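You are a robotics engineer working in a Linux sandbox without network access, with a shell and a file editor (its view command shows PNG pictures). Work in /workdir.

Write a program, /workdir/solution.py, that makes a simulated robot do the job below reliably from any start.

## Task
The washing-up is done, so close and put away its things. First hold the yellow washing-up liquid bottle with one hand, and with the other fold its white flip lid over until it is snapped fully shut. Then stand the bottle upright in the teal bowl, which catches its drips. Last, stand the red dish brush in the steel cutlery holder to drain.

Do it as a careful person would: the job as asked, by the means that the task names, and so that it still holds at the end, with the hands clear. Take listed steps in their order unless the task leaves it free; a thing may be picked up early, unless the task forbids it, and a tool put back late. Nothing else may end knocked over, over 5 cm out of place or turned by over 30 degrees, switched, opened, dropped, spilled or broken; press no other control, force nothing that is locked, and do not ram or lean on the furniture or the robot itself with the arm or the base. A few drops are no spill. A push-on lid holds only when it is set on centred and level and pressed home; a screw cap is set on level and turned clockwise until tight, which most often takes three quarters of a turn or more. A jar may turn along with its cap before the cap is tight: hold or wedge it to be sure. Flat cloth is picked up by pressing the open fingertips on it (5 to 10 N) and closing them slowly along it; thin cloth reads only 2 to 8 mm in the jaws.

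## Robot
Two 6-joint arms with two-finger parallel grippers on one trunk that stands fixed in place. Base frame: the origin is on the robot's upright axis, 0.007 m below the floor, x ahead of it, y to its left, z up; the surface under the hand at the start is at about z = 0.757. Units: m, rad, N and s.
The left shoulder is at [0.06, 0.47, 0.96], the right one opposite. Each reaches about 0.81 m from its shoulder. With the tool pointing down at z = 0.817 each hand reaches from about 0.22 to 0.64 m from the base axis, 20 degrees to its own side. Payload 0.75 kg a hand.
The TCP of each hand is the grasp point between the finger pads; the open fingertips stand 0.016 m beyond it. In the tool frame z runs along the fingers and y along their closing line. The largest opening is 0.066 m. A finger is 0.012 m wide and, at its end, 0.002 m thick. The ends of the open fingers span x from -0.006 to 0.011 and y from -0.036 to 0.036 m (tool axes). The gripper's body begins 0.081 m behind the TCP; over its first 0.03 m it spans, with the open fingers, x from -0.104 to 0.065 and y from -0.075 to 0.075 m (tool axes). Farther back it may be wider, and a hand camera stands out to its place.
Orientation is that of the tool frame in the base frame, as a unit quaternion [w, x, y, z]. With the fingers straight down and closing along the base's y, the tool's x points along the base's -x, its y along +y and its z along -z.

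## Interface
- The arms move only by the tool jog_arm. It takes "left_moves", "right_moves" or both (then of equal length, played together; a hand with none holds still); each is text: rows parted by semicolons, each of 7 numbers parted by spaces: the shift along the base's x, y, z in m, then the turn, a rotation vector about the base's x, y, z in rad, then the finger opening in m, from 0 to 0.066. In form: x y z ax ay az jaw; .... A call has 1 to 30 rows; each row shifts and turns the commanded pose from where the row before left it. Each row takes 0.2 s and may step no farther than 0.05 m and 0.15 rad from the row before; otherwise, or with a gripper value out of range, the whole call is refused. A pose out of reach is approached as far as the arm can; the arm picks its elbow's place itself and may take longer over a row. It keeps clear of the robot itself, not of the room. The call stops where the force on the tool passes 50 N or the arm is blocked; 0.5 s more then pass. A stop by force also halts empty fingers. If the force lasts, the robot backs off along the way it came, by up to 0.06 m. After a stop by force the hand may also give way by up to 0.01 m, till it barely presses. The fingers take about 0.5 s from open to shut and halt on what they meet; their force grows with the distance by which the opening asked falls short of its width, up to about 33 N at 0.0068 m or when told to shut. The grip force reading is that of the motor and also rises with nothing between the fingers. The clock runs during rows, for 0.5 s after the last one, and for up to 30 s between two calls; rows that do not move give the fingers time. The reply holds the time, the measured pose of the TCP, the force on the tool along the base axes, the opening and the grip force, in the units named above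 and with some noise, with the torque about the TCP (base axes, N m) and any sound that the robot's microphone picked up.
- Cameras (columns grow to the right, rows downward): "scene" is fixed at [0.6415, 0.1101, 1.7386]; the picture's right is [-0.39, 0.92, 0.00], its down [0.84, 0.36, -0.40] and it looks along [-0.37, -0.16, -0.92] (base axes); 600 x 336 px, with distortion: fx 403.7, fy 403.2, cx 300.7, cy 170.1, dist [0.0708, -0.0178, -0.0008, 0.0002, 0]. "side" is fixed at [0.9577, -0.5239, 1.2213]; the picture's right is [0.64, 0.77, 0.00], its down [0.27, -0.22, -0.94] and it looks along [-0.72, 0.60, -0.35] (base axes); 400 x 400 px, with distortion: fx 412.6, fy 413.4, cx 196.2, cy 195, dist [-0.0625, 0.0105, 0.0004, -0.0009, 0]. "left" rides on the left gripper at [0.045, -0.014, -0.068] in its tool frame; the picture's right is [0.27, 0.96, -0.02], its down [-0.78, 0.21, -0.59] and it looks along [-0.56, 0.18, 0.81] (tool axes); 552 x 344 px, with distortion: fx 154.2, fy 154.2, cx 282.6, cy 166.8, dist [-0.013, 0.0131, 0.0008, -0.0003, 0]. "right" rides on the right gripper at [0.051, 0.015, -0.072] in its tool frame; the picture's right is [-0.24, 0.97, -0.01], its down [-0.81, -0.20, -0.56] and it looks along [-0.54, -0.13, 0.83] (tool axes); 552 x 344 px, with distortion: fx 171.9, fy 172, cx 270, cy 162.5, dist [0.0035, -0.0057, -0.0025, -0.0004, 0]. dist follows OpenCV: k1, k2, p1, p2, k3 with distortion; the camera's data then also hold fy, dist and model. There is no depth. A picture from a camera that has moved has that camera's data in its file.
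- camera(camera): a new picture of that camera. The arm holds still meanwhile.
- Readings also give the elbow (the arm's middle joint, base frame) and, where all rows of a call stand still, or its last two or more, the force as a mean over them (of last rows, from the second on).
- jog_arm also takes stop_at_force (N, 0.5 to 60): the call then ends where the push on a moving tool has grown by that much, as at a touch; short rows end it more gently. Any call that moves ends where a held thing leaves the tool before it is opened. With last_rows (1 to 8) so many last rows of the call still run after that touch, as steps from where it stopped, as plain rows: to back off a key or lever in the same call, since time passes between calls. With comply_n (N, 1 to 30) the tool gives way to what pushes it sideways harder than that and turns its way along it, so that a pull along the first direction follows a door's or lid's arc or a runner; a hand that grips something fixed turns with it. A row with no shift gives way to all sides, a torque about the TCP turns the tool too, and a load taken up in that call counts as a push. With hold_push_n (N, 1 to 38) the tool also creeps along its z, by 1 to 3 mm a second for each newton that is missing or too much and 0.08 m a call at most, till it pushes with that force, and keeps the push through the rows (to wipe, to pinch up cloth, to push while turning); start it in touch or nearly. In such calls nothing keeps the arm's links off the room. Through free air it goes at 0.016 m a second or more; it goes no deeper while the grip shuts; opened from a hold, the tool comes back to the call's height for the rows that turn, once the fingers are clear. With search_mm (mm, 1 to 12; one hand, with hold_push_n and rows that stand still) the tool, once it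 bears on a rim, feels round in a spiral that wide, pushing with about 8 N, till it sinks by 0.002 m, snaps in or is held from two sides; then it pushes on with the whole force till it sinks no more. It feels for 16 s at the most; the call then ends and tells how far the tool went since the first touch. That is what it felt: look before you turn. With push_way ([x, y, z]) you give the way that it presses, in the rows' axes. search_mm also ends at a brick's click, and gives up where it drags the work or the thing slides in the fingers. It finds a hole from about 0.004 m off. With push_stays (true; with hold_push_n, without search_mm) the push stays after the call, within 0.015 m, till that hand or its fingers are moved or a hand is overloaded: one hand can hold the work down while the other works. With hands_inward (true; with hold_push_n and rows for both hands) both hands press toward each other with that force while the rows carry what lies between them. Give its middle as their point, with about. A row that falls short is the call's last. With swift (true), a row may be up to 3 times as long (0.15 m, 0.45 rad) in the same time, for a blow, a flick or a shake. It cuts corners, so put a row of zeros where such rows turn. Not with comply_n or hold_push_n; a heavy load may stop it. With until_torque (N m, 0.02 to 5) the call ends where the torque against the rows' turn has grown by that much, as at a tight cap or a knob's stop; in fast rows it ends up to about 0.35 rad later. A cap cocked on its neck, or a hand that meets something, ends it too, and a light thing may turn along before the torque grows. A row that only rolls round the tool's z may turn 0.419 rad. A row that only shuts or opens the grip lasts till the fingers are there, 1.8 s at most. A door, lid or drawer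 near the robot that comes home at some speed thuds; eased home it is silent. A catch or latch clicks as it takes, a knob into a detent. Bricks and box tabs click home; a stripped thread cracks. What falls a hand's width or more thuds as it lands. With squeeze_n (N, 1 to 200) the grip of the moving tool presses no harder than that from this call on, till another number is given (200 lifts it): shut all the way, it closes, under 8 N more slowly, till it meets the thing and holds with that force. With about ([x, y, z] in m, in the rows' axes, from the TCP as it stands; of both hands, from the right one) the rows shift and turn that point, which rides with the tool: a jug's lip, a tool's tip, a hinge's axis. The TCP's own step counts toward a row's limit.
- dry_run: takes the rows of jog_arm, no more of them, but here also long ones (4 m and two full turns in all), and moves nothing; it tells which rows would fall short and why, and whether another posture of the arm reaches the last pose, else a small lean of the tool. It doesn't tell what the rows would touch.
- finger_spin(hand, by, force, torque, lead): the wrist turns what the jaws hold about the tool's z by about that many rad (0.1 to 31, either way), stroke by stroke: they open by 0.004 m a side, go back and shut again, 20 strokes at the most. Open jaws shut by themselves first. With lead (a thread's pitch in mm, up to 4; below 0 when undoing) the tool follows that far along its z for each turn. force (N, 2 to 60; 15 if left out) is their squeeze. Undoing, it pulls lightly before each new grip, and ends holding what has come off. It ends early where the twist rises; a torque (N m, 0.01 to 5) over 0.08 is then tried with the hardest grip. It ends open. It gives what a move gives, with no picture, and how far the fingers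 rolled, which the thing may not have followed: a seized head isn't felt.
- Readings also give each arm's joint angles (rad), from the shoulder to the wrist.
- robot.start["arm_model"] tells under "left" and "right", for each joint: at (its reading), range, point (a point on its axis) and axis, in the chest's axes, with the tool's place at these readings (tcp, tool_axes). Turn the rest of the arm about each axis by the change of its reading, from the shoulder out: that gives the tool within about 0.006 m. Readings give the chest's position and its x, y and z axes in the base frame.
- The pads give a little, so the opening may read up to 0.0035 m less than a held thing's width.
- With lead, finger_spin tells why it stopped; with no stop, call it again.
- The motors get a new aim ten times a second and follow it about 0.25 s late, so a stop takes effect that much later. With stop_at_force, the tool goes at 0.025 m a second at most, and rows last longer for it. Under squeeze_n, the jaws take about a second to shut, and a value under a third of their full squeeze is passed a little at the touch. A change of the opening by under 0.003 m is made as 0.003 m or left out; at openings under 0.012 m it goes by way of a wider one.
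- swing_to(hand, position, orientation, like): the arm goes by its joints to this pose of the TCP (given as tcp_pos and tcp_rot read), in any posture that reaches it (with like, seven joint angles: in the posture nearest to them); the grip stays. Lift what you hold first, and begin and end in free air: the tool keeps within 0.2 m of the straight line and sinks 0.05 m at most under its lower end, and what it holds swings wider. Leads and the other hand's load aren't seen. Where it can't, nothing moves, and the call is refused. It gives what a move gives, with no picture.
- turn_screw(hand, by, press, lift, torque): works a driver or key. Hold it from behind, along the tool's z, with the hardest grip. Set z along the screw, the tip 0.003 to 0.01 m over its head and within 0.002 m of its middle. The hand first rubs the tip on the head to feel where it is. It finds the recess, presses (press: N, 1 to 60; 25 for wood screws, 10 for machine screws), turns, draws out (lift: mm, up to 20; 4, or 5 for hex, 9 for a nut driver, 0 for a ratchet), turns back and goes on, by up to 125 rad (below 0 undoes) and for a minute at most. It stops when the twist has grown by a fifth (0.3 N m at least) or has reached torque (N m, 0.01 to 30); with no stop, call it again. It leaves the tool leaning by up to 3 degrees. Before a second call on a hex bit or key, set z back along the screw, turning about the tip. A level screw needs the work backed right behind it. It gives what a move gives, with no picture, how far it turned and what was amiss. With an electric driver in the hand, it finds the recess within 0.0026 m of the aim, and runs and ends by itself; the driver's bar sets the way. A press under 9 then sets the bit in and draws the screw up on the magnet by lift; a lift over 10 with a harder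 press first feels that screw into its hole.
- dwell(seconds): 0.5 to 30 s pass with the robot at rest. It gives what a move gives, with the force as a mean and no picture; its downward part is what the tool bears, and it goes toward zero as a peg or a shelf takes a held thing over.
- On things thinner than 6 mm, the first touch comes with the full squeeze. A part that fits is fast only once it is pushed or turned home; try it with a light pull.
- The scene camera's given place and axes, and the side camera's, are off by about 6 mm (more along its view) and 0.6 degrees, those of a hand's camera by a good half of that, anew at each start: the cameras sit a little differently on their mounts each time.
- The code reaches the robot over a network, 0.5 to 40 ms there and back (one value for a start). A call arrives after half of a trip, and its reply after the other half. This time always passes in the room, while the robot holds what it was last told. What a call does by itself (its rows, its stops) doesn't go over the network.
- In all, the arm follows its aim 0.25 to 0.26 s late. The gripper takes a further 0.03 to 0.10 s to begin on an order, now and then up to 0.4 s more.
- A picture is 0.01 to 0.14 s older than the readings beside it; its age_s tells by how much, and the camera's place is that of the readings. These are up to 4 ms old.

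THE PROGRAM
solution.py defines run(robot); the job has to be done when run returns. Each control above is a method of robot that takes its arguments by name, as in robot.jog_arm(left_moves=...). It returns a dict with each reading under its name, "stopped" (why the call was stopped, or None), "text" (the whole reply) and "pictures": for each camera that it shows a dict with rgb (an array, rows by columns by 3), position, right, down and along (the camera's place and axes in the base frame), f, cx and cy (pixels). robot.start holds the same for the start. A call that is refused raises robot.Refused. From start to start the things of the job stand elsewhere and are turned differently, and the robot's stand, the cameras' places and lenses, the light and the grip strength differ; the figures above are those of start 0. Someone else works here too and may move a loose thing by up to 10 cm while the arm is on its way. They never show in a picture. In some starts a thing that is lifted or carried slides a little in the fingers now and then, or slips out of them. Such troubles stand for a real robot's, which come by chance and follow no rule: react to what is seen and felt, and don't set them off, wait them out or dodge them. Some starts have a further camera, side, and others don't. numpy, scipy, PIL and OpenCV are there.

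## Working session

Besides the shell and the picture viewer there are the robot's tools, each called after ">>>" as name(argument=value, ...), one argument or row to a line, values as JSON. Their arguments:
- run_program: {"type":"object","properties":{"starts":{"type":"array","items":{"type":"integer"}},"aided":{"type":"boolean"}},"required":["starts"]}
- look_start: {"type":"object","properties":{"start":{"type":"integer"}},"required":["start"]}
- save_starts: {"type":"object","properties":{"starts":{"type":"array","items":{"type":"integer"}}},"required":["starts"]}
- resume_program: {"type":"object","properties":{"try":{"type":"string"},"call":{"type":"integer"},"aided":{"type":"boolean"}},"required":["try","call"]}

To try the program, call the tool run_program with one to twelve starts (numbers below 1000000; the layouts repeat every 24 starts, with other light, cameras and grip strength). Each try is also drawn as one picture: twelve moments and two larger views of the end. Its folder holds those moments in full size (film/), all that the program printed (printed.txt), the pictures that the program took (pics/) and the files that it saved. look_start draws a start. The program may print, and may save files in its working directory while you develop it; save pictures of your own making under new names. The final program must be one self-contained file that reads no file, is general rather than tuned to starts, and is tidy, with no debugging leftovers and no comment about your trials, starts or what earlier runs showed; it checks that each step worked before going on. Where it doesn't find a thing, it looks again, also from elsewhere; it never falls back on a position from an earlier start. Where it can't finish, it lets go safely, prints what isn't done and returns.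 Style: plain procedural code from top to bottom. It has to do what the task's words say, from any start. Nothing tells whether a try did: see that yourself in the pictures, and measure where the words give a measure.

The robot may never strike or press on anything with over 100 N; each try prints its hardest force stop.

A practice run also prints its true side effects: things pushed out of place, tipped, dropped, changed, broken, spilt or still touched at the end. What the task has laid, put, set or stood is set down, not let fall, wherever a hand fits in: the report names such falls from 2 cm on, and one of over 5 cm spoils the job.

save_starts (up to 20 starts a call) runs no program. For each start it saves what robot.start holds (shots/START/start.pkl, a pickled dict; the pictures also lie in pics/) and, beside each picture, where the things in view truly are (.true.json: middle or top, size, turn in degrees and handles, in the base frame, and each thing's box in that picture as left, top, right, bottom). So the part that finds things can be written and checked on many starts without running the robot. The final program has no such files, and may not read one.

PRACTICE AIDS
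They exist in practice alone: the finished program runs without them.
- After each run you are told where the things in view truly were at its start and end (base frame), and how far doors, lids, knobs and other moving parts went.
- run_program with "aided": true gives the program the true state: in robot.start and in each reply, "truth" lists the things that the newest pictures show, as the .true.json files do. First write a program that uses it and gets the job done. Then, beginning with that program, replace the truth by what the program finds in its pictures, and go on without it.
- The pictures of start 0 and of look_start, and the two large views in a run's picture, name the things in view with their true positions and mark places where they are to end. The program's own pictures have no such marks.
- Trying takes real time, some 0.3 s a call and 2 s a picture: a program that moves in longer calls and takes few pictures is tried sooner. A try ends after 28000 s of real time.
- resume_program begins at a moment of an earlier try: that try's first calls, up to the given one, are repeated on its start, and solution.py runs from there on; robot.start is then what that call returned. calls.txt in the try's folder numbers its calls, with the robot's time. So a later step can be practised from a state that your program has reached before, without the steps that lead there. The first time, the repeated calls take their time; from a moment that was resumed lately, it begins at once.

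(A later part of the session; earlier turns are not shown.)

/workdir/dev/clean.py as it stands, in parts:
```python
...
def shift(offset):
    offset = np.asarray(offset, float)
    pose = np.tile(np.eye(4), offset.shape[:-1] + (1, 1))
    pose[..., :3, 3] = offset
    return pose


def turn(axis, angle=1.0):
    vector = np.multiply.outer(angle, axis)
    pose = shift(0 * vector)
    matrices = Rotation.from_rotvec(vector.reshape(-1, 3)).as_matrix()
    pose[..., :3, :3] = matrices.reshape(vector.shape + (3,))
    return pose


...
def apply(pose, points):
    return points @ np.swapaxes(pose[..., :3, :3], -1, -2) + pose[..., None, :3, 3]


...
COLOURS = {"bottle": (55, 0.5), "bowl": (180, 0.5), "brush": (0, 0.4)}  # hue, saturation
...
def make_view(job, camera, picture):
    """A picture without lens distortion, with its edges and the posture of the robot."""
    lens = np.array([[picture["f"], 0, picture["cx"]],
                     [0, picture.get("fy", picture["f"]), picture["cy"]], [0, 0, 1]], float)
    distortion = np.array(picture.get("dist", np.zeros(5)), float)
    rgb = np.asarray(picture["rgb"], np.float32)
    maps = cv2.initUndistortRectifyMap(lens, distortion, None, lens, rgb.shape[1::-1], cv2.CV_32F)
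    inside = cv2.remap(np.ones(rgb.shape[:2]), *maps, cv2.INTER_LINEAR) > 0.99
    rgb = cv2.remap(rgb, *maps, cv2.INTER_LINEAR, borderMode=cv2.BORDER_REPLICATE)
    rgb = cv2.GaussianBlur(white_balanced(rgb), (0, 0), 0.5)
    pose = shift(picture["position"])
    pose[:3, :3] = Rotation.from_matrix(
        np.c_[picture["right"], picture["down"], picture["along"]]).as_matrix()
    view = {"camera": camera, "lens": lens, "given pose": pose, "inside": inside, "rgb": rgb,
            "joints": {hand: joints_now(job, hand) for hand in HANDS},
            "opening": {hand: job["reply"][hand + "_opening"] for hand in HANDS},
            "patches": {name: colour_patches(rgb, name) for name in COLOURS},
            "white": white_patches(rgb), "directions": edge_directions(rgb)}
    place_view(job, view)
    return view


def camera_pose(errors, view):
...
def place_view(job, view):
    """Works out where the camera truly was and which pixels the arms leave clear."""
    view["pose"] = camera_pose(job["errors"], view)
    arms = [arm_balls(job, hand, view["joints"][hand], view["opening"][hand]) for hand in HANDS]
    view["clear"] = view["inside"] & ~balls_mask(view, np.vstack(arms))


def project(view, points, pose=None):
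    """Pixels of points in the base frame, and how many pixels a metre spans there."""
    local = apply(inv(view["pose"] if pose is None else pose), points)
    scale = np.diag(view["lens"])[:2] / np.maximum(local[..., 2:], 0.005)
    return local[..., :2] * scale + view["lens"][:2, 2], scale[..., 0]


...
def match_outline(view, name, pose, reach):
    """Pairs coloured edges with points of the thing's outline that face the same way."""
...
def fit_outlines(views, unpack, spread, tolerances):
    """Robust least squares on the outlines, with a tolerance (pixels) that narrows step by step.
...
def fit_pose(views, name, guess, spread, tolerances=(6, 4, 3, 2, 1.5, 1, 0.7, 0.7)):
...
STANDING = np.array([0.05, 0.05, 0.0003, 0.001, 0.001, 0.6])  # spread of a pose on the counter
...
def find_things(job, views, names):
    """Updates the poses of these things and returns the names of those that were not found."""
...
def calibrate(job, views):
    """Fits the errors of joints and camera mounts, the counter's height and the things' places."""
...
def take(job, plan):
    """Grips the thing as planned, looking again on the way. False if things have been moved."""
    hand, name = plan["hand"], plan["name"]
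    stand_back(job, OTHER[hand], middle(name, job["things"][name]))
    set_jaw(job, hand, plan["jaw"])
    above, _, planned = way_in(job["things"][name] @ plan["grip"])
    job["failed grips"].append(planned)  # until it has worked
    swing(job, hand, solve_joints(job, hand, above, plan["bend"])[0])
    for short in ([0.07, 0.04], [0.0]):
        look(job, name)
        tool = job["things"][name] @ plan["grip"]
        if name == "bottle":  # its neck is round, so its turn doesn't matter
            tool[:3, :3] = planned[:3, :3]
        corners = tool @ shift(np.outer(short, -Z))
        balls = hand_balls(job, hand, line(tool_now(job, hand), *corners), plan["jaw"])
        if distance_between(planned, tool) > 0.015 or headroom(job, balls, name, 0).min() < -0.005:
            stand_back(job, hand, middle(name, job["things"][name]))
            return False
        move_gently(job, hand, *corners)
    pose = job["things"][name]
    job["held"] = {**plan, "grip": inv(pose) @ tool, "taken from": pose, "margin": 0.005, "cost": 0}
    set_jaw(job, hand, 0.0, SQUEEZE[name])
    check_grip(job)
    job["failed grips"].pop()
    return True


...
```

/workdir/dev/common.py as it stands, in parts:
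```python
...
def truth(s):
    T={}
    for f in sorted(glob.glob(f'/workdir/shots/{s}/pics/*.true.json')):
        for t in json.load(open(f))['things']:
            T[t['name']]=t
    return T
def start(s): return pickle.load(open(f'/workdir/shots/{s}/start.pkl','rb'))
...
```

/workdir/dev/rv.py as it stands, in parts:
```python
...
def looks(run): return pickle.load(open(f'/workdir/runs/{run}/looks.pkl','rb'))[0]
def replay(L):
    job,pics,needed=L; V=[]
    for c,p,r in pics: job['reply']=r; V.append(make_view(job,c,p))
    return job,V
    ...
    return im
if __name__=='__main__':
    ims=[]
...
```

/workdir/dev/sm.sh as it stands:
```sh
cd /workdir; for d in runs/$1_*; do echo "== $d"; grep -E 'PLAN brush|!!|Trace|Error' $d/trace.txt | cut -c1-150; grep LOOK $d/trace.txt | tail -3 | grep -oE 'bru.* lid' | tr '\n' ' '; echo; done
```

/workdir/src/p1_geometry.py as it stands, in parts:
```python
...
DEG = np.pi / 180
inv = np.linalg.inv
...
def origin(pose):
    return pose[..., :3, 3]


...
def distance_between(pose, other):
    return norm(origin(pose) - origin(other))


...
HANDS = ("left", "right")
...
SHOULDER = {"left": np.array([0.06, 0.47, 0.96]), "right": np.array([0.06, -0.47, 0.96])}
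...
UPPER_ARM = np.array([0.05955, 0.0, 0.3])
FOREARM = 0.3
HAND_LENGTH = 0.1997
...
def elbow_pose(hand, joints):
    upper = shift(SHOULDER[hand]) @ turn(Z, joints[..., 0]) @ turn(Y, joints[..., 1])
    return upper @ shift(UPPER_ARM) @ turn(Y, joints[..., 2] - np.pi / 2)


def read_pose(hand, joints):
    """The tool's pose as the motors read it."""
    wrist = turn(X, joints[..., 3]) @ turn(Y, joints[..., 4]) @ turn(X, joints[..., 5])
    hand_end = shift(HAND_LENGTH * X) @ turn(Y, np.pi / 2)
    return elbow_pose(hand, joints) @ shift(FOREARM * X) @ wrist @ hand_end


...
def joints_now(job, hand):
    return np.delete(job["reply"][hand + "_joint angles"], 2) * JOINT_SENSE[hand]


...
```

>>> run_program(
  starts=[1,3,11,17],
  aided=true,
)

```text
start 1: the program ran to its end; ended at 207 s after 158 calls; force stops 0; side effects: none; picture: runs/011_start1/film.png
truly, at the start (base frame, m): washing-up liquid bottle middle [0.44, 0.005, 0.84], turned 132.0 degrees; flip lid middle [0.418, 0.03, 0.938], turned to 150.0 degrees (shut 0.0, open 150.0); bowl top [0.414, 0.249, 0.757], turned -64.0 degrees; dish brush middle [0.25, 0.018, 0.769], turned 87.0 degrees; spoon holder top [0.396, -0.11, 0.754], turned 7.0 degrees; flask cup middle [0.599, 0.322, 0.982], turned 161.0 degrees; teal bowl middle [0.414, 0.249, 0.787], turned -64.0 degrees; steel spoon holder middle [0.396, -0.11, 0.807], turned 7.0 degrees; vacuum flask middle [0.599, 0.322, 0.876], turned 161.0 degrees; steel wok turner middle [0.479, -0.373, 0.851], turned -166.0 degrees; big wash pot middle [0.386, -0.397, 0.813], turned -112.0 degrees
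truly, at the end (base frame, m): washing-up liquid bottle middle [0.418, 0.249, 0.847]; flip lid middle [0.419, 0.249, 0.942], turned to 0.0 degrees (shut 0.0, open 150.0); bowl top [0.414, 0.249, 0.757], turned -64.0 degrees; dish brush middle [0.393, -0.151, 0.87], turned 86.0 degrees; spoon holder top [0.396, -0.11, 0.754], turned 7.0 degrees; big wash pot middle [0.386, -0.397, 0.813], turned -112.0 degrees; steel wok turner middle [0.479, -0.373, 0.851], turned -166.0 degrees; teal bowl middle [0.414, 0.249, 0.787], turned -64.0 degrees; steel spoon holder middle [0.396, -0.11, 0.807], turned 7.0 degrees; flask cup middle [0.599, 0.322, 0.982], turned 161.0 degrees; vacuum flask middle [0.599, 0.322, 0.876], turned 161.0 degrees
truly, parts that move: flip lid turns from 0 (shut) to 150 (open) degrees: 150 at the start, -0 to 150 on the way, 0 at the end; blue tap lever turns from 0 (shut) to 90 (open) degrees: 0 at the start, 0 to 0 on the way, 0 at the end
Done: the lid is shut, the bottle is in the bowl, the brush is in the holder.

start 3: the program ran to its end; ended at 244 s after 183 calls; force stops 0; side effects: none; picture: runs/011_start3/film.png
truly, at the start (base frame, m): washing-up liquid bottle middle [0.459, -0.002, 0.836], turned -123.0 degrees; flip lid middle [0.441, -0.031, 0.935], turned to 150.0 degrees (shut 0.0, open 150.0); bowl top [0.529, 0.246, 0.753], turned -138.0 degrees; dish brush middle [0.327, -0.003, 0.766], turned 102.0 degrees; spoon holder top [0.457, -0.167, 0.75], turned -179.0 degrees; steel spoon holder middle [0.457, -0.167, 0.804], turned -179.0 degrees; teal bowl middle [0.529, 0.246, 0.783], turned -138.0 degrees; steel wok turner middle [0.469, -0.409, 0.847], turned -134.0 degrees
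truly, at the end (base frame, m): washing-up liquid bottle middle [0.528, 0.241, 0.843]; flip lid middle [0.528, 0.242, 0.938], turned to 0.0 degrees (shut 0.0, open 150.0); bowl top [0.529, 0.246, 0.753], turned -138.0 degrees; dish brush middle [0.495, -0.168, 0.858], turned -179.0 degrees; steel wok turner middle [0.469, -0.409, 0.847], turned -134.0 degrees; blue tap lever middle [0.342, -0.642, 1.198], turned to 0.0 degrees (shut 0.0, open 90.0); big wash pot middle [0.403, -0.479, 0.809], turned -80.0 degrees; steel spoon holder middle [0.456, -0.168, 0.804], turned -179.0 degrees; teal bowl middle [0.529, 0.246, 0.783], turned -138.0 degrees
truly, parts that move: flip lid turns from 0 (shut) to 150 (open) degrees: 150 at the start, -0 to 150 on the way, 0 at the end; blue tap lever turns from 0 (shut) to 90 (open) degrees: 0 at the start, 0 to 0 on the way, 0 at the end
Done: the lid is shut, the bottle is in the bowl, the brush is in the holder.

start 11: the program ran to its end; ended at 312 s after 236 calls; force stops 0; side effects: none; picture: runs/011_start11/film.png
truly, at the start (base frame, m): washing-up liquid bottle middle [0.447, 0.063, 0.838], turned 42.0 degrees; flip lid middle [0.471, 0.084, 0.939], turned to 139.9 degrees (shut 0.0, open 150.0); bowl top [0.332, 0.255, 0.755], turned 99.0 degrees; dish brush middle [0.383, -0.105, 0.768], turned -178.0 degrees; spoon holder top [0.418, -0.207, 0.752], turned 116.0 degrees; teal bowl middle [0.332, 0.255, 0.785], turned 99.0 degrees; steel spoon holder middle [0.418, -0.207, 0.806], turned 116.0 degrees; soap dispenser pump middle [0.587, -0.35, 0.906], slid to -0.0 (shut 0.0, open 0.013)
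truly, at the end (base frame, m): washing-up liquid bottle middle [0.326, 0.244, 0.845]; flip lid middle [0.326, 0.243, 0.94], turned to 0.0 degrees (shut 0.0, open 150.0); bowl top [0.332, 0.254, 0.755], turned 99.0 degrees; dish brush middle [0.455, -0.199, 0.86], turned -168.0 degrees; spoon holder top [0.417, -0.207, 0.752], turned 116.0 degrees; teal bowl middle [0.332, 0.254, 0.785], turned 99.0 degrees; steel spoon holder middle [0.417, -0.207, 0.806], turned 116.0 degrees; soap dispenser pump middle [0.587, -0.35, 0.906], slid to -0.0 (shut 0.0, open 0.013); big wash pot middle [0.458, -0.531, 0.811], turned -122.0 degrees; steel wok turner middle [0.554, -0.524, 0.849], turned -177.0 degrees; soap dispenser middle [0.597, -0.351, 0.817], turned -4.0 degrees
truly, parts that move: flip lid turns from 0 (shut) to 150 (open) degrees: 139.9 at the start, -0 to 139.9 on the way, 0 at the end; soap dispenser pump slides from 0 (shut) to 13 (open) mm: -0 at the start, -0 to -0 on the way, -0 at the end; blue tap lever turns from 0 (shut) to 90 (open) degrees: 0 at the start, 0 to 0 on the way, 0 at the end
Trouble: the bottle is not to be seen
Done: the lid is shut, the bottle is in the bowl, the brush is in the holder.

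start 17: the program ran to its end; ended at 292 s after 228 calls; force stops 0; side effects: none; picture: runs/011_start17/film.png
truly, at the start (base frame, m): washing-up liquid bottle middle [0.361, -0.126, 0.837], turned 108.0 degrees; flip lid middle [0.35, -0.094, 0.936], turned to 150.0 degrees (shut 0.0, open 150.0); bowl top [0.35, 0.15, 0.754], turned 180.0 degrees; dish brush middle [0.285, -0.159, 0.767], turned 94.0 degrees; spoon holder top [0.381, -0.269, 0.751], turned -84.0 degrees; steel spoon holder middle [0.381, -0.269, 0.805], turned -84.0 degrees; steel wok turner middle [0.46, -0.472, 0.848], turned -145.0 degrees; teal bowl middle [0.35, 0.15, 0.784], turned 180.0 degrees; big wash pot middle [0.382, -0.528, 0.81], turned -90.0 degrees; blue scouring sponge middle [0.582, -0.246, 0.757]; small white bowl middle [0.741, -0.193, 0.923], turned 10.0 degrees; blue bowl middle [0.8, -0.299, 0.944], turned -16.0 degrees; mint green pan middle [0.728, -0.186, 0.885], turned 151.0 degrees
truly, at the end (base frame, m): washing-up liquid bottle middle [0.338, 0.149, 0.844]; flip lid middle [0.339, 0.148, 0.939], turned to 0.0 degrees (shut 0.0, open 150.0); bowl top [0.35, 0.15, 0.754], turned 180.0 degrees; dish brush middle [0.403, -0.244, 0.859], turned -133.0 degrees; spoon holder top [0.381, -0.269, 0.751], turned -84.0 degrees; steel spoon holder middle [0.381, -0.269, 0.805], turned -84.0 degrees; steel wok turner middle [0.46, -0.472, 0.848], turned -145.0 degrees; big wash pot middle [0.382, -0.528, 0.81], turned -90.0 degrees; teal bowl middle [0.35, 0.15, 0.784], turned 180.0 degrees
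truly, parts that move: flip lid turns from 0 (shut) to 150 (open) degrees: 150 at the start, -0 to 150 on the way, 0 at the end; blue tap lever turns from 0 (shut) to 90 (open) degrees: 0 at the start, 0 to 0 on the way, 0 at the end
Trouble: the arm stopped: stopped in row 6 (right hand): the held thing left the tool; the commanded pose is now the measured one
Done: the lid is shut, the bottle is in the bowl, the brush is in the holder.
```

```bash
sh /workdir/dev/sm.sh 011
```

```text
== runs/011_start1
PLAN brush right b1 m0.02 c3.6 q[ 1.1  0.8  1.4  0.2  1.1 -0.5] [416,-150,870]y87
brue[4,4,1]y90 t84 q0.93 hole[2,2,0]y0 t0 q1.11 lid brue[5,4,1]y86 t84 q0.93 hole[2,2,0]y0 t0 q0.66 lid brue[5,4,5]y85 t83 q0.96 hole[2,2,0]y0 t0 q1.09 lid 
== runs/011_start11
  !! take_in the bottle is not to be seen
PLAN brush right b1 m0.008 c2.9 q[ 0.9  1.   0.9 -0.2  1.4  0.9] [482,-213,850]y180
brue[2,-3,-3]y-170 t63 q0.99 hole[2,-6,-7]y0 t0 q1.08 lid brue[4,-4,-1]y-171 t59 q0.95 hole[4,-9,-7]y0 t0 q0.10 lid brue[2,-5,-5]y-170 t52 q0.92 hole[5,-4,-7]y0 t0 q1.13 lid 
== runs/011_start17
PLAN brush right b1 m0.008 c1.3 q[ 0.9  0.4  2.  -0.   0.7 -0.7] [433,-251,864]y-135
  !! command the arm stopped: stopped in row 6 (right hand): the held thing left the tool; the commanded pose is now the measured one
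PLAN brush right b1 m0.008 c1.3 q[ 0.9  0.4  2.  -0.   0.7 -0.7] [431,-253,864]y-135
brue[5,0,-5]y-115 t91 q0.87 hole[4,-6,-4]y0 t0 q0.71 lid brue[5,-1,-7]y-138 t81 q0.85 hole[3,-7,-4]y0 t0 q0.29 lid brue[10,1,-2]y-111 t80 q0.99 hole[1,-1,-4]y0 t0 q0.94 lid 
== runs/011_start3
PLAN brush right b1 m0.02 c1.3 q[ 1.   0.8  1.4  0.1  1.  -0.9] [499,-136,864]y-111
PLAN brush right b1 m0.02 c2.6 q[1.  0.7 1.6 0.4 0.7 2.1] [527,-170,852]y180
brue[9,-3,-2]y-176 t63 q0.88 hol[463,-172,747]y0 t0 q0.72 lid brue[7,-3,-3]y178 t63 q0.97 hol[465,-173,747]y0 t0 q0.73 lid brue[7,-2,-2]y179 t51 q0.94 hol[464,-170,747]y0 t0 q0.73 lid 
```

```bash
cd /workdir; for s in 11 17; do awk '/PLAN bottle/{f=1} f' runs/011_start$s/trace.txt | grep -vE 'swing' | head -22 | sed -E 's/ bru.* lid/ lid/' | cut -c1-110; grep CAL runs/011_start$s/trace.txt; done; grep -B6 -A3 '!!' runs/011_start17/trace.txt | cut -c1-150
```

```text
PLAN bottle left b-1 m0.02 c0.4 q[-1.   0.6  1.7 -1.5 -0.9  0.9] [347,250,753]y48
  jaw l 0.066 0.066 0.1
LOOK 6 104.9 bote[14,1,-7]y15 t0 q0.66 bowe[15,-5,-8]y153 t0 q0.93 lid 5 (0 y41) 1.2s
  move 111.0 l 2 [425,66,905] e [-1,2,1] r0.3 F [-8,12,5] o 0.066 q [-1.51 -0.92  0.85]
  move 111.8 l 1 [425,66,905] e [1,1,-2] r0.2 F [-6,13,4] o 0.066 q [-1.51 -0.92  0.85]
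LOOK 7 112.8 bote[11,-5,-8]y-113 t0 q0.78 bowe[16,-6,-1]y155 t0 q0.90 lid 5 (0 y41) 1.1s
  move 116.1 l 1 [455,57,893] e [-1,0,0] r0.3 F [-9,12,4] o 0.066 q [-1.49 -0.87  0.87]
  jaw l 0.0 0.0354 8.7
  move 124.6 l 17 [345,247,1007] e [-1,-3,2] r0.4 F [7,-12,-10] o 0.0281 q [-1.82 -1.2   0.96]
LOOK 8 128.0 bote[27,6,-3]y-95 t0 q0.00 bowe[13,-9,-1]y148 t0 q0.91 lid 5 (0 y85) 1.1s
  !! take_in the bottle is not to be seen
  move 136.9 l 18 [455,57,907] e [1,2,-7] r0.8 F [-8,12,3] o 0.0269 q [-1.5  -0.85  0.9 ]
  move 138.1 l 1 [455,57,901] e [-2,-2,0] r0.5 F [-5,10,3] o 0.0269 q [-1.49 -0.87  0.87]
  move 139.7 l 1 [455,57,901] e [1,0,0] r0.4 F [-7,12,1] o 0.0265 q [-1.5  -0.87  0.89]
  move 141.0 l 2 [455,57,891] e [-2,-2,5] r0.9 F [1,1,5] o 0.0262 q [-1.47 -0.88  0.86]
  jaw l 0.034 0.0343 0.4
  jaw l 0.066 0.066 0.1
  move 145.8 l 2 [388,63,1002] e [2,-2,-5] r0.6 F [0,1,-8] o 0.066 q [-1.7  -0.97  1.11]
  jaw l 0.066 0.066 0.1
  jaw r 0.066 0.0658 0.1
LOOK 9 184.6 bote[9,-8,-8]y-112 t0 q0.89 bowe[14,-5,-6]y149 t0 q0.93 lid 5 (0 y70) 3.0s
LOOK 10 188.7 bote[9,-7,-7]y-112 t0 q1.00 bowe[15,-4,-8]y69 t0 q0.91 lid 5 (0 y70) 1.0s
CAL 0.7408 [('bottle', 0.93), ('bowl', 0.96), ('brush', 0.93)]
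PLAN bottle right b-1 m0.02 c0.4 q[ 1.3  0.7  1.7  1.8 -1.6 -0.7] [349,148,755]y168
  jaw r 0.066 0.0655 0.0
LOOK 6 106.9 bote[2,1,-3]y134 t0 q0.90 bowe[-1,-3,2]y88 t0 q0.94 lid 5 (0 y118) 0.9s
  move 112.8 r 2 [329,-109,903] e [0,-2,-2] r0.4 F [2,12,-6] o 0.0655 q [ 1.83 -1.63 -0.75]
  move 113.5 r 1 [329,-109,903] e [0,1,0] r0.1 F [-1,-6,-4] o 0.0655 q [ 1.83 -1.63 -0.75]
LOOK 7 114.5 bote[2,0,-3]y139 t0 q0.96 bowe[-1,-3,2]y89 t0 q0.97 lid 5 (0 y118) 0.8s
  move 117.9 r 1 [364,-127,896] e [-1,-1,-2] r0.5 F [2,15,-8] o 0.0655 q [ 1.78 -1.57 -0.74]
  move 118.6 r 1 [364,-127,896] e [0,0,-1] r0.1 F [2,14,-9] o 0.0655 q [ 1.77 -1.56 -0.73]
  jaw r 0.0 0.0343 8.9
  move 128.2 r 20 [351,149,1010] e [-1,4,-13] r1.6 F [-4,-24,-2] o 0.033 q [ 1.69 -1.13 -1.51]
LOOK 8 130.6 bote[2,0,-6]y178 t2 q0.68 bowe[-1,-1,-4]y-116 t0 q0.88 lid 5 (0 y161) 1.1s
  move 134.4 r 9 [354,154,1004] e [1,1,-16] r1.4 F [1,23,-2] o 0.0325 q [ 1.72 -1.09 -1.58]
  move 137.9 r 1 [354,154,912] e [0,-5,20] r1.8 F [1,4,1] o 0.0291 q [ 1.58 -1.06 -1.31]
  move 139.3 r 1 [354,154,912] e [-1,-1,-1] r0.2 F [-4,-30,2] o 0.0286 q [ 1.6  -1.07 -1.34]
  move 140.8 r 2 [354,154,902] e [1,1,5] r0.5 F [-6,-23,4] o 0.0281 q [ 1.59 -1.07 -1.34]
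LOOK 9 141.8 bote[1,1,-5]y173 t9 q0.87 bowe[0,-3,-3]y-165 t0 q0.97 lid 5 (0 y143) 1.1s
  jaw r 0.036 0.0364 1.7
  jaw r 0.066 0.066 0.1
  move 148.2 r 2 [290,136,998] e [0,3,-5] r0.9 F [1,0,-7] o 0.066 q [ 1.65 -1.18 -1.4 ]
LOOK 10 153.5 bote[0,-2,-4]y143 t0 q0.94 bowe[0,-2,-3]y91 t0 q0.94 lid 5 (0 y141) 1.0s
LOOK 11 155.8 bote[0,-2,-4]y143 t0 q0.93 bowe[0,-2,-3]y-149 t0 q0.93 lid 5 (0 y141) 1.0s
PLAN brush right b1 m0.008 c1.3 q[ 0.9  0.4  2.  -0.   0.7 -0.7] [433,-251,864]y-135
CAL 0.7434 [('bottle', 0.97), ('bowl', 0.95), ('brush', 0.93)]
LOOK 13 171.9 bote[-2,-1,-10]y138 t0 q0.85 bowe[-2,-4,2]y-150 t0 q0.93 brue[2,-4,-3]y94 t0 q0.93 hole[1,-4,-4]y0 t0 q0.37 lid 5 (0 y141) 0.9s
  move 175.4 r 1 [288,-180,770] e [0,-2,1] r0.4 F [2,4,5] o 0.045 q [-0.04  0.66 -0.74]
  move 176.3 r 1 [288,-180,770] e [0,2,1] r0.5 F [-7,-9,4] o 0.045 q [-0.04  0.66 -0.73]
  move 177.2 r 1 [288,-180,770] e [0,-2,-1] r0.5 F [2,4,3] o 0.045 q [-0.05  0.66 -0.73]
  jaw r 0.0 0.0216 33.0
  * 180.4 jog_arm {'stopped in row 6 (right hand)': 'the held thing left the tool; the commanded pose is now the measured one'}
  !! command the arm stopped: stopped in row 6 (right hand): the held thing left the tool; the commanded pose is now the measured one
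  jaw r 0.008 0.0081 0.1
  jaw r 0.045 0.045 0.1
  move 186.2 r 2 [289,-179,1053] e [5,5,3] r1.1 F [1,1,-8] o 0.045 q [-0.04  1.55 -0.73]
```

```bash
cd /workdir/dev; python rv.py 011_start17:8:bottle 011_start11:6:bottle 011_start11:7:bottle 011_start11:8:bottle; grep -E 'LOOK|FOLD' ../runs/011_start11/trace.txt | head -7 | cut -c1-150; python - <<'EOF'
from rv import *
for r in ('011_start11','011_start3','011_start17','010_start16','011_start1'):
    e=looks(r)[1][0]['errors']; print(r,*[(np.r_[e[h][:6]/DEG,e[h][6:9]*1000,e[h][9:]/DEG]).round(1) for h in HANDS],np.r_[e['scene'][:3]*1000,e['scene'][3:]/DEG].round(1),sep='\n ')
EOF
```

```text
011_start17:8:bottle [0.35 0.36 0.32] [0.2  0.27 0.02]
011_start11:6:bottle [0.33 0.15 0.83] [0.49 0.13 0.06]
011_start11:7:bottle [0.69 0.12 0.8 ] [0.13 0.33 0.  ]
011_start11:8:bottle [0.   0.16 0.03] [0.28 0.23 0.65]
LOOK 0 34.9 bote[10,-8,-7]y39 t0 q0.93 bowe[15,-5,-5]y161 t0 q0.96 brue[5,-4,-7]y179 t0 q0.94 hole[2,-6,-7]y0 t0 q4.50 lid 135 (139 y41) 3.4s
FOLD ['right b-1 m0.02 c0.0 q[ 1.2  1.   1.1  1.4 -1.  -1. ]', 'left b1 m0.02 c0.9 ang[35. 48.]']
LOOK 1 46.6 bote[12,-12,-7]y41 t0 q0.94 bowe[15,-4,-7]y58 t0 q0.93 brue[5,-4,-8]y179 t0 q0.82 hole[1,-6,-7]y0 t0 q0.72 lid 135 (139 y41) 1.1s
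LOOK 2 54.2 bote[12,-11,-7]y46 t0 q0.87 bowe[15,-4,-7]y60 t0 q0.92 brue[5,-4,-8]y179 t0 q0.78 hole[1,-6,-7]y0 t0 q0.69 lid 140 (139 y41) 1.2s
LOOK 3 66.4 bote[7,-11,-12]y47 t1 q0.91 bowe[15,-5,-7]y84 t0 q0.88 brue[5,-5,-7]y179 t0 q0.73 hole[1,-6,-7]y0 t0 q1.04 lid 150 (139 y40) 1.0s
LOOK 4 83.3 bote[8,-11,-13]y45 t2 q0.94 bowe[17,-6,0]y79 t0 q0.88 brue[6,-4,-7]y179 t0 q0.70 hole[1,-6,-7]y0 t0 q1.01 lid 5 (0 y40) 1.1s
LOOK 5 97.6 bote[9,-8,-7]y42 t0 q1.00 bowe[15,-5,-2]y82 t0 q0.89 brue[5,-4,-7]y179 t0 q0.88 hole[1,-6,-7]y0 t0 q1.47 lid 5 (0 y41) 0.9s
011_start11
 [-2.7  0.6 -0.3  5.3 -3.6 -1.6  1.5 -1.9 -1.9 -0.7 -0.4 -0.4]
 [-1.4 -0.2  0.5  1.2 -0.5 -2.   0.7  0.  -3.6  0.   0.3  0.2]
 [-3.8  8.   4.9 -0.1  0.5  1.6]
011_start3
 [-0.6  0.6 -0.6  1.4 -1.3  0.9 -0.  -1.3  4.6 -0.4  0.3  0.2]
 [ 1.1  0.6 -0.5 -4.3 -0.5  4.7 -0.6  2.7 -1.4 -0.1  0.1  0.1]
 [ 4.7  4.2 -2.6 -0.5  0.2  0.7]
011_start17
 [ 1.6  0.1  0.2 -3.9  0.4  0.  -0.5 -1.2 -0.5 -0.1  0.1  0. ]
 [-1.   0.   0.1  2.4  0.5 -0.9 -5.5 -3.9  8.8 -0.3  0.3  0.3]
 [-2.2  2.1 -4.6 -0.4  0.5 -0.2]
010_start16
 [-1.2 -0.1 -0.1  3.5 -1.6 -1.1  0.6 -0.1  6.4 -0.1 -0.2 -0.1]
 [ 0.3  0.1 -0.6 -0.5 -1.1 -1.1  2.8 -0.2  5.5 -0.4  0.2  0. ]
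 [ -1.   -1.3 -12.3  -0.    0.2   0.4]
011_start1
 [ 0.1  0.  -0.1  1.   0.5  2.3  1.8 -0.6  2.2  0.1  0.1  0.1]
 [ 0.2  0.6 -0.9  0.6 -0.5 -2.9 -1.5  0.8  1.6  0.2  0.2  0.1]
 [ 8.7  7.   0.1  0.3 -0.1 -0.3]
```

View /workdir/pics/a.png

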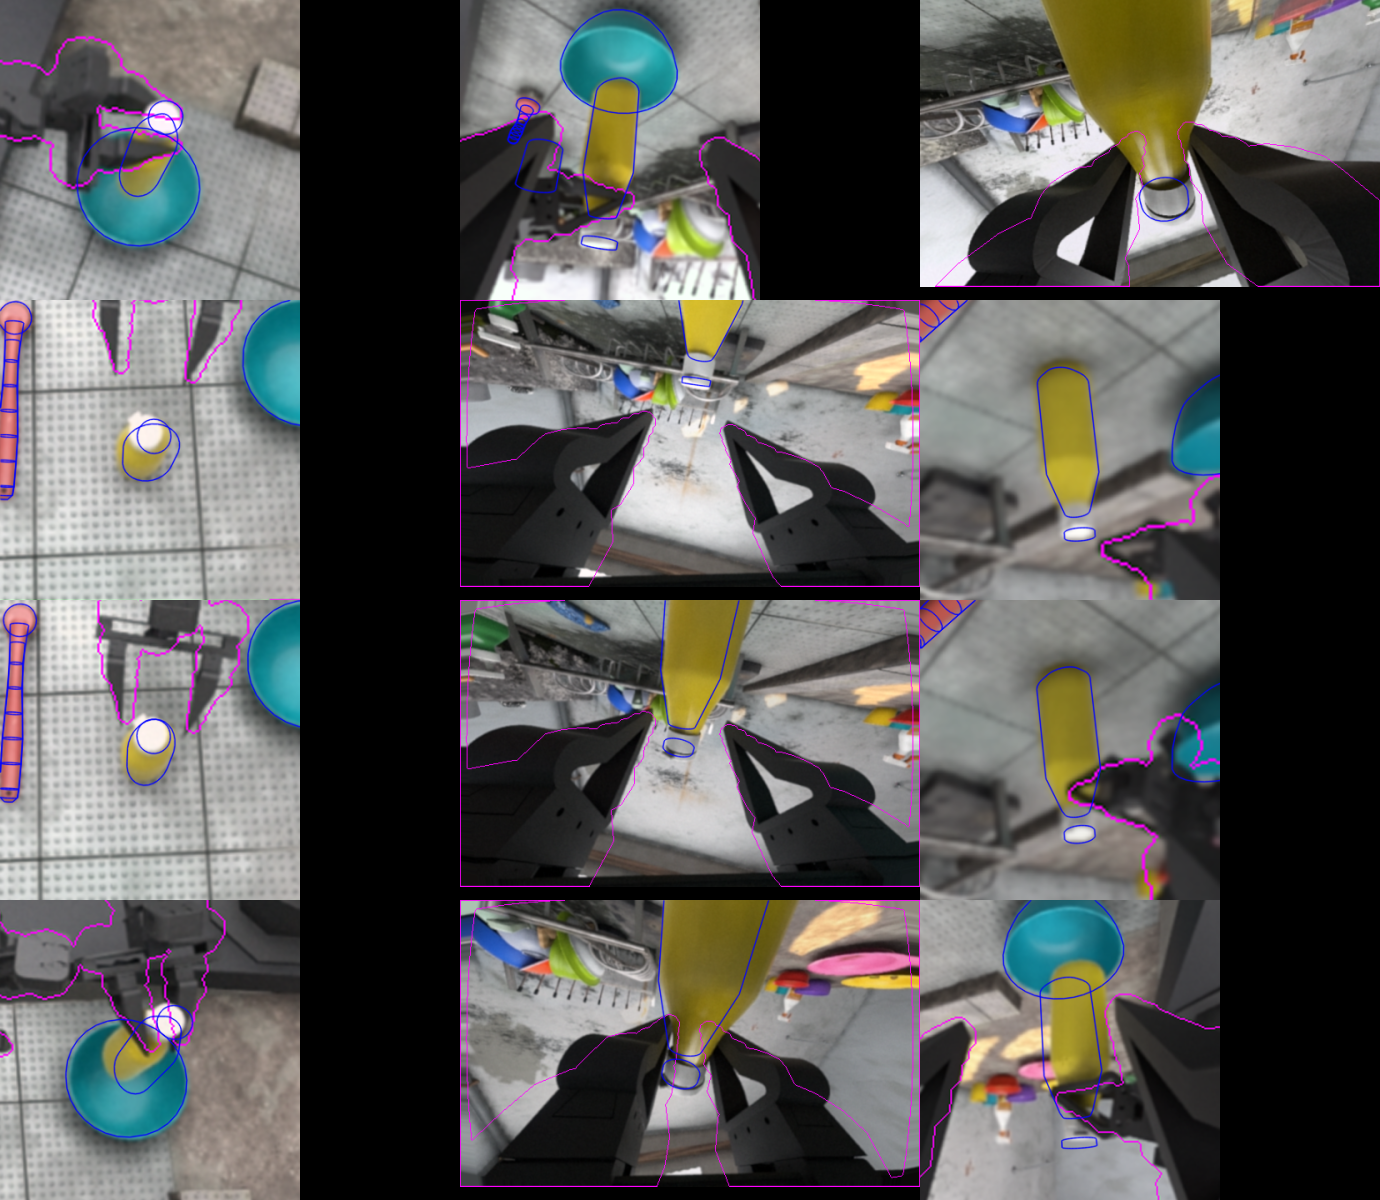

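```bash
cd /workdir/dev; cat > t13.py <<'EOF'
from rv import *
import clean,copy
N={'bottle':'washing-up liquid bottle','bowl':'bowl','brush':'dish brush'}
def truthposes(s):
    T=truth(s); z=T['bowl']['top'][2]-0.007
    return {n:shift(T[N[n]].get('centre',T[N[n]].get('top'))[:2]+[z])@turn(Z,T[N[n]]['yaw']*DEG) for n in N},z
def show(tag,job,V):
    e=job['errors']; r=[]
    for v in V:
        g=np.concatenate([(lambda p,s,nn:np.sum(nn*(project(v,apply(P,p))[0]-s),1))(*match_outline(v,n,P,4)) for n,P in job['things'].items()]); r.append('%.2f'%np.mean(abs(g)) if len(g) else '-')
    print(tag,*[(np.r_[e[h][:6]/DEG,e[h][-6:-3]*1000,e[h][-3:]/DEG]).round(1) for h in HANDS],np.r_[e['scene'][:3]*1000,e['scene'][3:]/DEG].round(1),' '.join(r),sep='\n  ')
def pinned(job,V,TP):
    arm = np.r_[np.array([1, 1, 1, 3, 1.5, 3]) * DEG, [0.003] * 3, [0.3 * DEG] * 3]
    spread=np.r_[arm,arm,[.007]*3,[.6*DEG]*3]
    E=lambda v:dict(zip((*HANDS,'scene'),np.split(v,[12,24])))
    job['errors']=E(fit_outlines(V,lambda v:([camera_pose(E(v),w) for w in V],TP),spread,(10,8,6,4,3,2,1.5,1,1,.7,.7,.7))); job['things']=TP
    for v in V: place_view(job,v)
def cal(job,V):
    missing=COLOURS
    for v in V: missing=find_things(job,[v],missing)
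    calibrate(job,V)
if __name__=='__main__':
  for run in sys.argv[1:]:
    job,V=replay(looks(run)[0]); TP,z=truthposes(int(run.split('start')[1])); show(run,job,V); pinned(job,V,TP); show('pinned',job,V)
EOF
python t13.py 011_start11 011_start17 011_start3
```

```text
011_start11
  [-2.7  0.6 -0.3  5.3 -3.6 -1.6  1.5 -1.9 -1.9 -0.7 -0.4 -0.4]
  [-1.4 -0.2  0.5  1.2 -0.5 -2.   0.7  0.  -3.6  0.   0.3  0.2]
  [-3.8  8.   4.9 -0.1  0.5  1.6]
  0.12 0.25 0.37 0.14 0.19 0.23 0.18 0.24 0.22 0.20 0.14
pinned
  [ -2.4   1.8  -2.4   4.6  -1.2  -2.8   4.    0.5 -11.7  -1.3  -0.7  -0.7]
  [-0.2 -1.1  0.6  0.9 -0.3 -2.5 -0.1 -0.7 -5.  -0.2  0.4  0.3]
  [10.5  6.7 -3.4  0.4 -0.2  0. ]
  0.14 0.73 0.37 0.28 0.17 0.58 0.26 0.29 0.21 0.30 0.18
011_start17
  [ 1.6  0.1  0.2 -3.9  0.4  0.  -0.5 -1.2 -0.5 -0.1  0.1  0. ]
  [-1.   0.   0.1  2.4  0.5 -0.9 -5.5 -3.9  8.8 -0.3  0.3  0.3]
  [-2.2  2.1 -4.6 -0.4  0.5 -0.2]
  0.16 0.22 0.17 0.14 0.13 0.14 0.17 0.22 0.34 0.16 0.16
pinned
  [ 1.4 -0.6  0.6 -3.6  0.5  0.3  1.1 -1.2 -2.4 -0.3 -0.1 -0.1]
  [-1.1  0.2 -0.5  2.8  0.9 -0.5 -5.3 -2.6  6.6 -0.3  0.3  0.3]
  [  1.4   2.4 -11.8  -0.2   0.2   0.4]
  0.16 0.34 0.19 0.24 0.40 0.23 0.34 0.22 0.37 0.24 0.17
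011_start3
  [-0.6  0.6 -0.6  1.4 -1.3  0.9 -0.  -1.3  4.6 -0.4  0.3  0.2]
  [ 1.1  0.6 -0.5 -4.3 -0.5  4.7 -0.6  2.7 -1.4 -0.1  0.1  0.1]
  [ 4.7  4.2 -2.6 -0.5  0.2  0.7]
  0.12 0.21 0.19 0.20 0.16 0.17 0.20 0.15 0.27 0.14 0.13
pinned
  [-0.8  0.6 -0.7  1.1 -0.7  0.4  0.  -0.4 -0.6 -0.7  0.3  0.2]
  [ 1.7  0.7 -0.6 -4.2 -0.1  4.9 -1.8  3.4 -5.  -0.4  0.2  0.2]
  [ 4.   1.8 -5.7 -0.5 -0.2  0.3]
  0.13 0.44 0.22 0.27 0.27 0.26 0.26 0.16 0.27 0.18 0.20
```

```bash
cd /workdir/dev; cat > t14.py <<'EOF'
from t13 import *
def fk(hand,q,e,x):
    q=q+e[:6]
    P=read_pose(hand,q); w=origin(P)-0.12*P[:3,2]; rad=turn(Z,q[0])[:3,0]
    El=elbow_pose(hand,q); a4=El[:3,0]; a5=(El@turn(X,q[3]))[:3,1]; m=np.cross(P[:3,2],-Z)
    q=q+np.r_[0,x['sag'][0]*((w-SHOULDER[hand])@rad)/.4,x['sag'][1]*((w-origin(El))@rad)/.3,x['sag'][2]*(m@a4),x['sag'][3]*(m@a5),0]
    B=shift(SHOULDER[hand]+x['pos'])@turn(np.r_[x['tilt'],0]); L=x['len']; k=x['skew']; s=x['side']
    return B@turn(Z,q[0])@turn(X,k[0])@shift([s[0],s[1],0])@turn(Y,q[1])@shift(UPPER_ARM+L[0]*Z)@turn(np.r_[k[1],0,k[2]])@turn(Y,q[2]-np.pi/2)@turn(Z,k[3])@shift((FOREARM+L[1])*X+s[2]*Z)@turn(X,q[3])@turn(Z,k[4])@shift([0,s[3],s[4]])@turn(Y,q[4])@turn(Z,k[5])@shift([0,s[5],s[6]])@turn(X,q[5])@shift((HAND_LENGTH+L[2])*X)@turn(Y,np.pi/2)@turn(x['tool'])
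G={'pos':[.004]*3,'tilt':[.7*DEG]*2,'len':[.003]*3,'sag':[1*DEG]*4,'skew':[.5*DEG]*6,'side':[.002]*7,'tool':[1*DEG]*3,'lash':[.3*DEG]*6}
def fit(V,TP,groups):
    arm = np.r_[np.array([1, 1, 1, 3, 1.5, 3]) * DEG, [0.003] * 3, [0.3 * DEG] * 3]; ex=np.array(sum([G[g] for g in groups],[]))
    spread=np.r_[arm,ex,arm,ex,[.007]*3,[.6*DEG]*3]; n=12+len(ex)
    def cams(v):
        E=dict(zip((*HANDS,'scene'),np.split(v,[n,2*n]))); out=[]
        for w in V:
            c=w['camera']; e=E[c]
            if c=='scene': out.append(w['given pose']@shift(e[:3])@turn(e[3:])); continue
            x={g:np.zeros(len(G[g])) for g in G}; i=12
            for g in groups: x[g]=e[i:i+len(G[g])]; i+=len(G[g])
            q=w['joints'][c]; out.append(fk(c,q+x['lash']*w['dir'],e,x)@w['rel']@shift(e[6:9])@turn(e[9:12]))
        return out
    v=fit_outlines(V,lambda v:(cams(v),TP),spread,(10,6,4,2.5,1.5,1,.7,.7))
    cost=np.sum((v/spread)**2)
    for w,C in zip(V,cams(v)):
        w={**w,'pose':C}
        g=np.concatenate([(lambda p,s,nn:np.sum(nn*(project(w,apply(P,p))[0]-s),1))(*match_outline(w,k,P,4)) for k,P in TP.items()]); cost+=np.sum(np.log(1+(g/.7)**2))
    return cost,np.r_[v[12:n]/ex,v[n+12:2*n]/ex]
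def load(run):
    job,V=replay(looks(run)[0]); s=int(run.split('start')[1]); TP,z=truthposes(s); last={h:joints_now({'reply':start(s)},h) for h in HANDS}
    for w in V[1:]:
        c=w['camera']; w['rel']=inv(read_pose(c,w['joints'][c]))@w['given pose']; w['dir']=np.sign(w['joints'][c]-last[c]); last[c]=w['joints'][c]
    return V,TP
if __name__=='__main__':
  for run in sys.argv[1:]:
    V,TP=load(run); print(run,*['%s %d'%('+'.join(g)[:8],fit(V,TP,g)[0]) for g in [[]]+[[g] for g in G]+[list(G)]],flush=True)
EOF
(python t14.py 011_start11 011_start17 011_start3 010_start0 > /tmp/a &  python t14.py 010_start10 010_start16 010_start7 011_start1 > /tmp/b; wait); cat /tmp/a /tmp/b
```

```text
011_start11  920 pos 521 tilt 778 len 582 sag 563 skew 728 side 623 tool 881 lash 535 pos+tilt 385
011_start17  655 pos 464 tilt 556 len 585 sag 547 skew 544 side 488 tool 650 lash 533 pos+tilt 402
011_start3  601 pos 427 tilt 594 len 467 sag 445 skew 478 side 429 tool 592 lash 486 pos+tilt 377
010_start0  419 pos 384 tilt 411 len 382 sag 385 skew 409 side 383 tool 411 lash 375 pos+tilt 342
010_start10  456 pos 388 tilt 405 len 432 sag 428 skew 400 side 405 tool 453 lash 424 pos+tilt 362
010_start16  516 pos 412 tilt 493 len 419 sag 404 skew 474 side 412 tool 512 lash 387 pos+tilt 360
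010_start7  396 pos 347 tilt 343 len 392 sag 379 skew 334 side 349 tool 392 lash 364 pos+tilt 314
011_start1  684 pos 616 tilt 636 len 673 sag 641 skew 618 side 597 tool 680 lash 604 pos+tilt 539
```

```bash
cd /workdir/dev; cat > t15.py <<'EOF'
from t14 import *
for run in sys.argv[1:]:
    V,TP=load(run); c,v=fit(V,TP,['pos']); print(run,int(c),(v*4).round(),*['%s %d'%(g,fit(V,TP,['pos',g])[0]-c) for g in list(G)[1:]],flush=True)
EOF
(python t15.py 011_start11 011_start17 011_start3 010_start0 > /tmp/a &  python t15.py 010_start10 010_start16 010_start7 011_start1 > /tmp/b; wait); cat /tmp/a /tmp/b; python - <<'EOF'
from common import *
for s in (0,11,17,3):
    st=start(s); m=st['arm_model']; print(s,st['chest position'],[(m[h]['joints'][1]['point'] if 'joints' in m[h] else str(m[h])[:200]) for h in('left','right')])
EOF
```

```text
011_start11 521 [-16.  -0.  12.   2.  -5.  -1.] tilt -11 len -36 sag -67 skew -52 side -22 tool -6 lash -96
011_start17 464 [ 6.  8.  6.  3. -2.  4.] tilt -9 len -5 sag -10 skew -31 side -16 tool -3 lash -38
011_start3 427 [-8.  0.  5. -3.  0.  4.] tilt -1 len -4 sag -11 skew -21 side -22 tool -3 lash -28
010_start0 384 [ 1. -1.  2. -2. -3. -0.] tilt -2 len -4 sag -3 skew -20 side -4 tool -3 lash -29
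010_start10 388 [-4. -1. -1.  5. -3.  2.] tilt -4 len -5 sag -3 skew -12 side -7 tool -2 lash -8
010_start16 412 [-5.  0.  0. -7. -2. -2.] tilt -2 len -20 sag -28 skew -20 side -15 tool -1 lash -36
010_start7 347 [-5. -4.  1.  3. -1.  2.] tilt -9 len -4 sag -8 skew -17 side -9 tool -2 lash -12
011_start1 616 [ 4.  2.  4. -7. -0. -1.] tilt -9 len -2 sag -16 skew -22 side -34 tool -2 lash -37
0 [0.0, 0.0001, 0.9599] ["{'at': [1.08717, 0.56758, 0.0, 0.66724, 0.0007, 1.9237, 1.08647], 'range': [[-3.05433, 3.05433], [-1.81514, 1.22173], [0.0, 0.0], [0.03491, 3.10669], [-3.05433, 3.05433], [-1.8326, 2.19911], [-3.05433", "{'at': [0.85853, -0.0089, 0.0, 1.4022, -0.00105, 1.75859, 0.85888], 'range': [[-3.05433, 3.05433], [-1.81514, 1.22173], [0.0, 0.0], [0.03491, 3.10669], [-3.05433, 3.05433], [-1.8326, 2.19911], [-3.054"]
11 [0.0001, -0.0, 0.9601] ["{'at': [1.03917, 0.13107, 0.0, 1.36258, 0.00192, 1.65841, 1.03707], 'range': [[-3.05433, 3.05433], [-1.81514, 1.22173], [0.0, 0.0], [0.03491, 3.10669], [-3.05433, 3.05433], [-1.8326, 2.19911], [-3.054", "{'at': [1.05749, 0.31032, 0.0, 1.11317, -0.00087, 1.73154, 1.05558], 'range': [[-3.05433, 3.05433], [-1.81514, 1.22173], [0.0, 0.0], [0.03491, 3.10669], [-3.05433, 3.05433], [-1.8326, 2.19911], [-3.05"]
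17 [0.0001, -0.0001, 0.9599] ["{'at': [1.08891, 0.56025, 0.0, 0.71209, 0.00157, 1.88286, 1.08717], 'range': [[-3.05433, 3.05433], [-1.81514, 1.22173], [0.0, 0.0], [0.03491, 3.10669], [-3.05433, 3.05433], [-1.8326, 2.19911], [-3.054", "{'at': [0.4564, 0.07592, 0.0, 1.43728, -0.00157, 1.63904, 0.45274], 'range': [[-3.05433, 3.05433], [-1.81514, 1.22173], [0.0, 0.0], [0.03491, 3.10669], [-3.05433, 3.05433], [-1.8326, 2.19911], [-3.054"]
3 [-0.0, 0.0002, 0.9602] ["{'at': [0.88034, 0.15481, 0.0, 1.33902, -0.00052, 1.65946, 0.88122], 'range': [[-3.05433, 3.05433], [-1.81514, 1.22173], [0.0, 0.0], [0.03491, 3.10669], [-3.05433, 3.05433], [-1.8326, 2.19911], [-3.05", "{'at': [1.04441, 0.1974, 0.0, 1.28212, 0.00314, 1.67656, 1.04283], 'range': [[-3.05433, 3.05433], [-1.81514, 1.22173], [0.0, 0.0], [0.03491, 3.10669], [-3.05433, 3.05433], [-1.8326, 2.19911], [-3.0543"]
```

```bash
cd /workdir/dev; cat > t16.py <<'EOF'
from t14 import *
G['pos']=[.005]*3
def model(groups):
    arm = np.r_[np.array([1, 1, 1, 3, 1.5, 3]) * DEG, [0.003] * 3, [0.3 * DEG] * 3]; ex=np.array(sum([G[g] for g in groups],[])); n=12+len(ex)
    def cam(v,w,dq=0):
        c=w['camera']; e=dict(zip((*HANDS,'scene'),np.split(v,[n,2*n])))[c]
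        if c=='scene': return w['given pose']@shift(e[:3])@turn(e[3:6])
        x={g:np.zeros(len(G[g])) for g in G}; i=12
        for g in groups: x[g]=e[i:i+len(G[g])]; i+=len(G[g])
        q=w['joints'][c]; return fk(c,q+dq,e,x)@inv(read_pose(c,q))@w['given pose']@shift(e[6:9])@turn(e[9:12])
    return np.r_[arm,ex,arm,ex,[.007]*3,[.6*DEG]*3],cam
for run in sys.argv[1:]:
    V,TP=load(run); Ls=looks(run); tests=[]
    for i,L in enumerate(Ls[:-1]):
        if Ls[i+1][0]['held'] and not L[0]['held']: h=Ls[i+1][0]['held']; tests.append((*replay(L),h['name'],h['hand'],h['taken from']))
    o=[]
    for groups,nz in (([],0),(['pos'],0),([],.25),(['pos'],.25),(['pos','len','sag','skew','side'],0),(['pos','len','sag','skew','side'],.15)):
        sp,cam=model(groups); m=len(sp); spread=np.r_[sp,.01,[.03,.03,.3]*3,[nz*DEG]*(60 if nz else 0)]
        def unpack(v):
            dq=np.vstack([np.zeros(6),v[m+10:].reshape(-1,6)]) if nz else np.zeros((11,6))
            return [cam(v,w,d) for w,d in zip(V,dq)],{n:shift([x,y,v[m]])@TP[n]@turn(Z,a) for n,(x,y,a) in zip(TP,v[m+1:m+10].reshape(3,3))}
        v=fit_outlines(V,unpack,spread,(10,6,4,2.5,1.5,1,.7,.7)); es=[]
        for job,W,name,hand,P in tests[:3]:
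            W=[{**w,'pose':cam(v,w)} for w in W]; P=P.copy(); P[2,3]=TP['bowl'][2,3]+v[m]
            A=fit_pose([w for w in W if w['camera']!=hand],name,P,STANDING*[1,1,1,1,1,.1]); B=fit_pose([w for w in W if w['camera']==hand],name,A,np.r_[[.01]*3,[.003]*3]); es.append(distance_between(A,B)*1000)
        o.append('g%.0f %s'%(1000*np.mean([distance_between(TP[n],P) for n,P in unpack(v)[1].items()]),np.round(es).astype(int)))
    print(run,*o,sep=' | ',flush=True)
EOF
(python t16.py 011_start11 011_start17 011_start3 010_start0 > /tmp/a &  python t16.py 010_start10 010_start16 010_start7 011_start1 > /tmp/b; wait); cat /tmp/a /tmp/b
```

```text
011_start11 | g14 [ 6 12  8] | g8 [ 4 16 15] | g6 [10  5  8] | g4 [7 5 8] | g4 [3 5 6] | g3 [4 2 9]
011_start17 | g5 [6 2 3] | g4 [3 2 1] | g3 [7 3 2] | g2 [7 3 1] | g2 [7 2 1] | g2 [7 3 1]
011_start3 | g8 [3 2 5] | g7 [3 2 5] | g6 [6 5 4] | g5 [6 5 3] | g4 [2 2 4] | g4 [3 3 4]
010_start0 | g4 [5 2 5] | g2 [6 2 5] | g3 [3 4 4] | g1 [3 3 4] | g1 [4 2 5] | g1 [3 2 4]
010_start10 | g3 [4 3 5] | g2 [3 4 5] | g4 [4 3 4] | g4 [4 4 5] | g5 [3 1 6] | g5 [3 2 5]
010_start16 | g7 [ 5 11  4] | g6 [ 5 10  4] | g5 [ 5 10  6] | g5 [ 5 10  6] | g6 [ 4 12  3] | g5 [ 4 12  4]
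010_start7 | g3 [4 4 1] | g4 [3 4 2] | g4 [3 3 3] | g4 [3 3 3] | g4 [4 5 4] | g4 [4 5 4]
011_start1 | g3 [5 3 1] | g1 [6 3 2] | g3 [3 5 3] | g4 [3 5 2] | g4 [3 4 2] | g4 [3 4 3]
```

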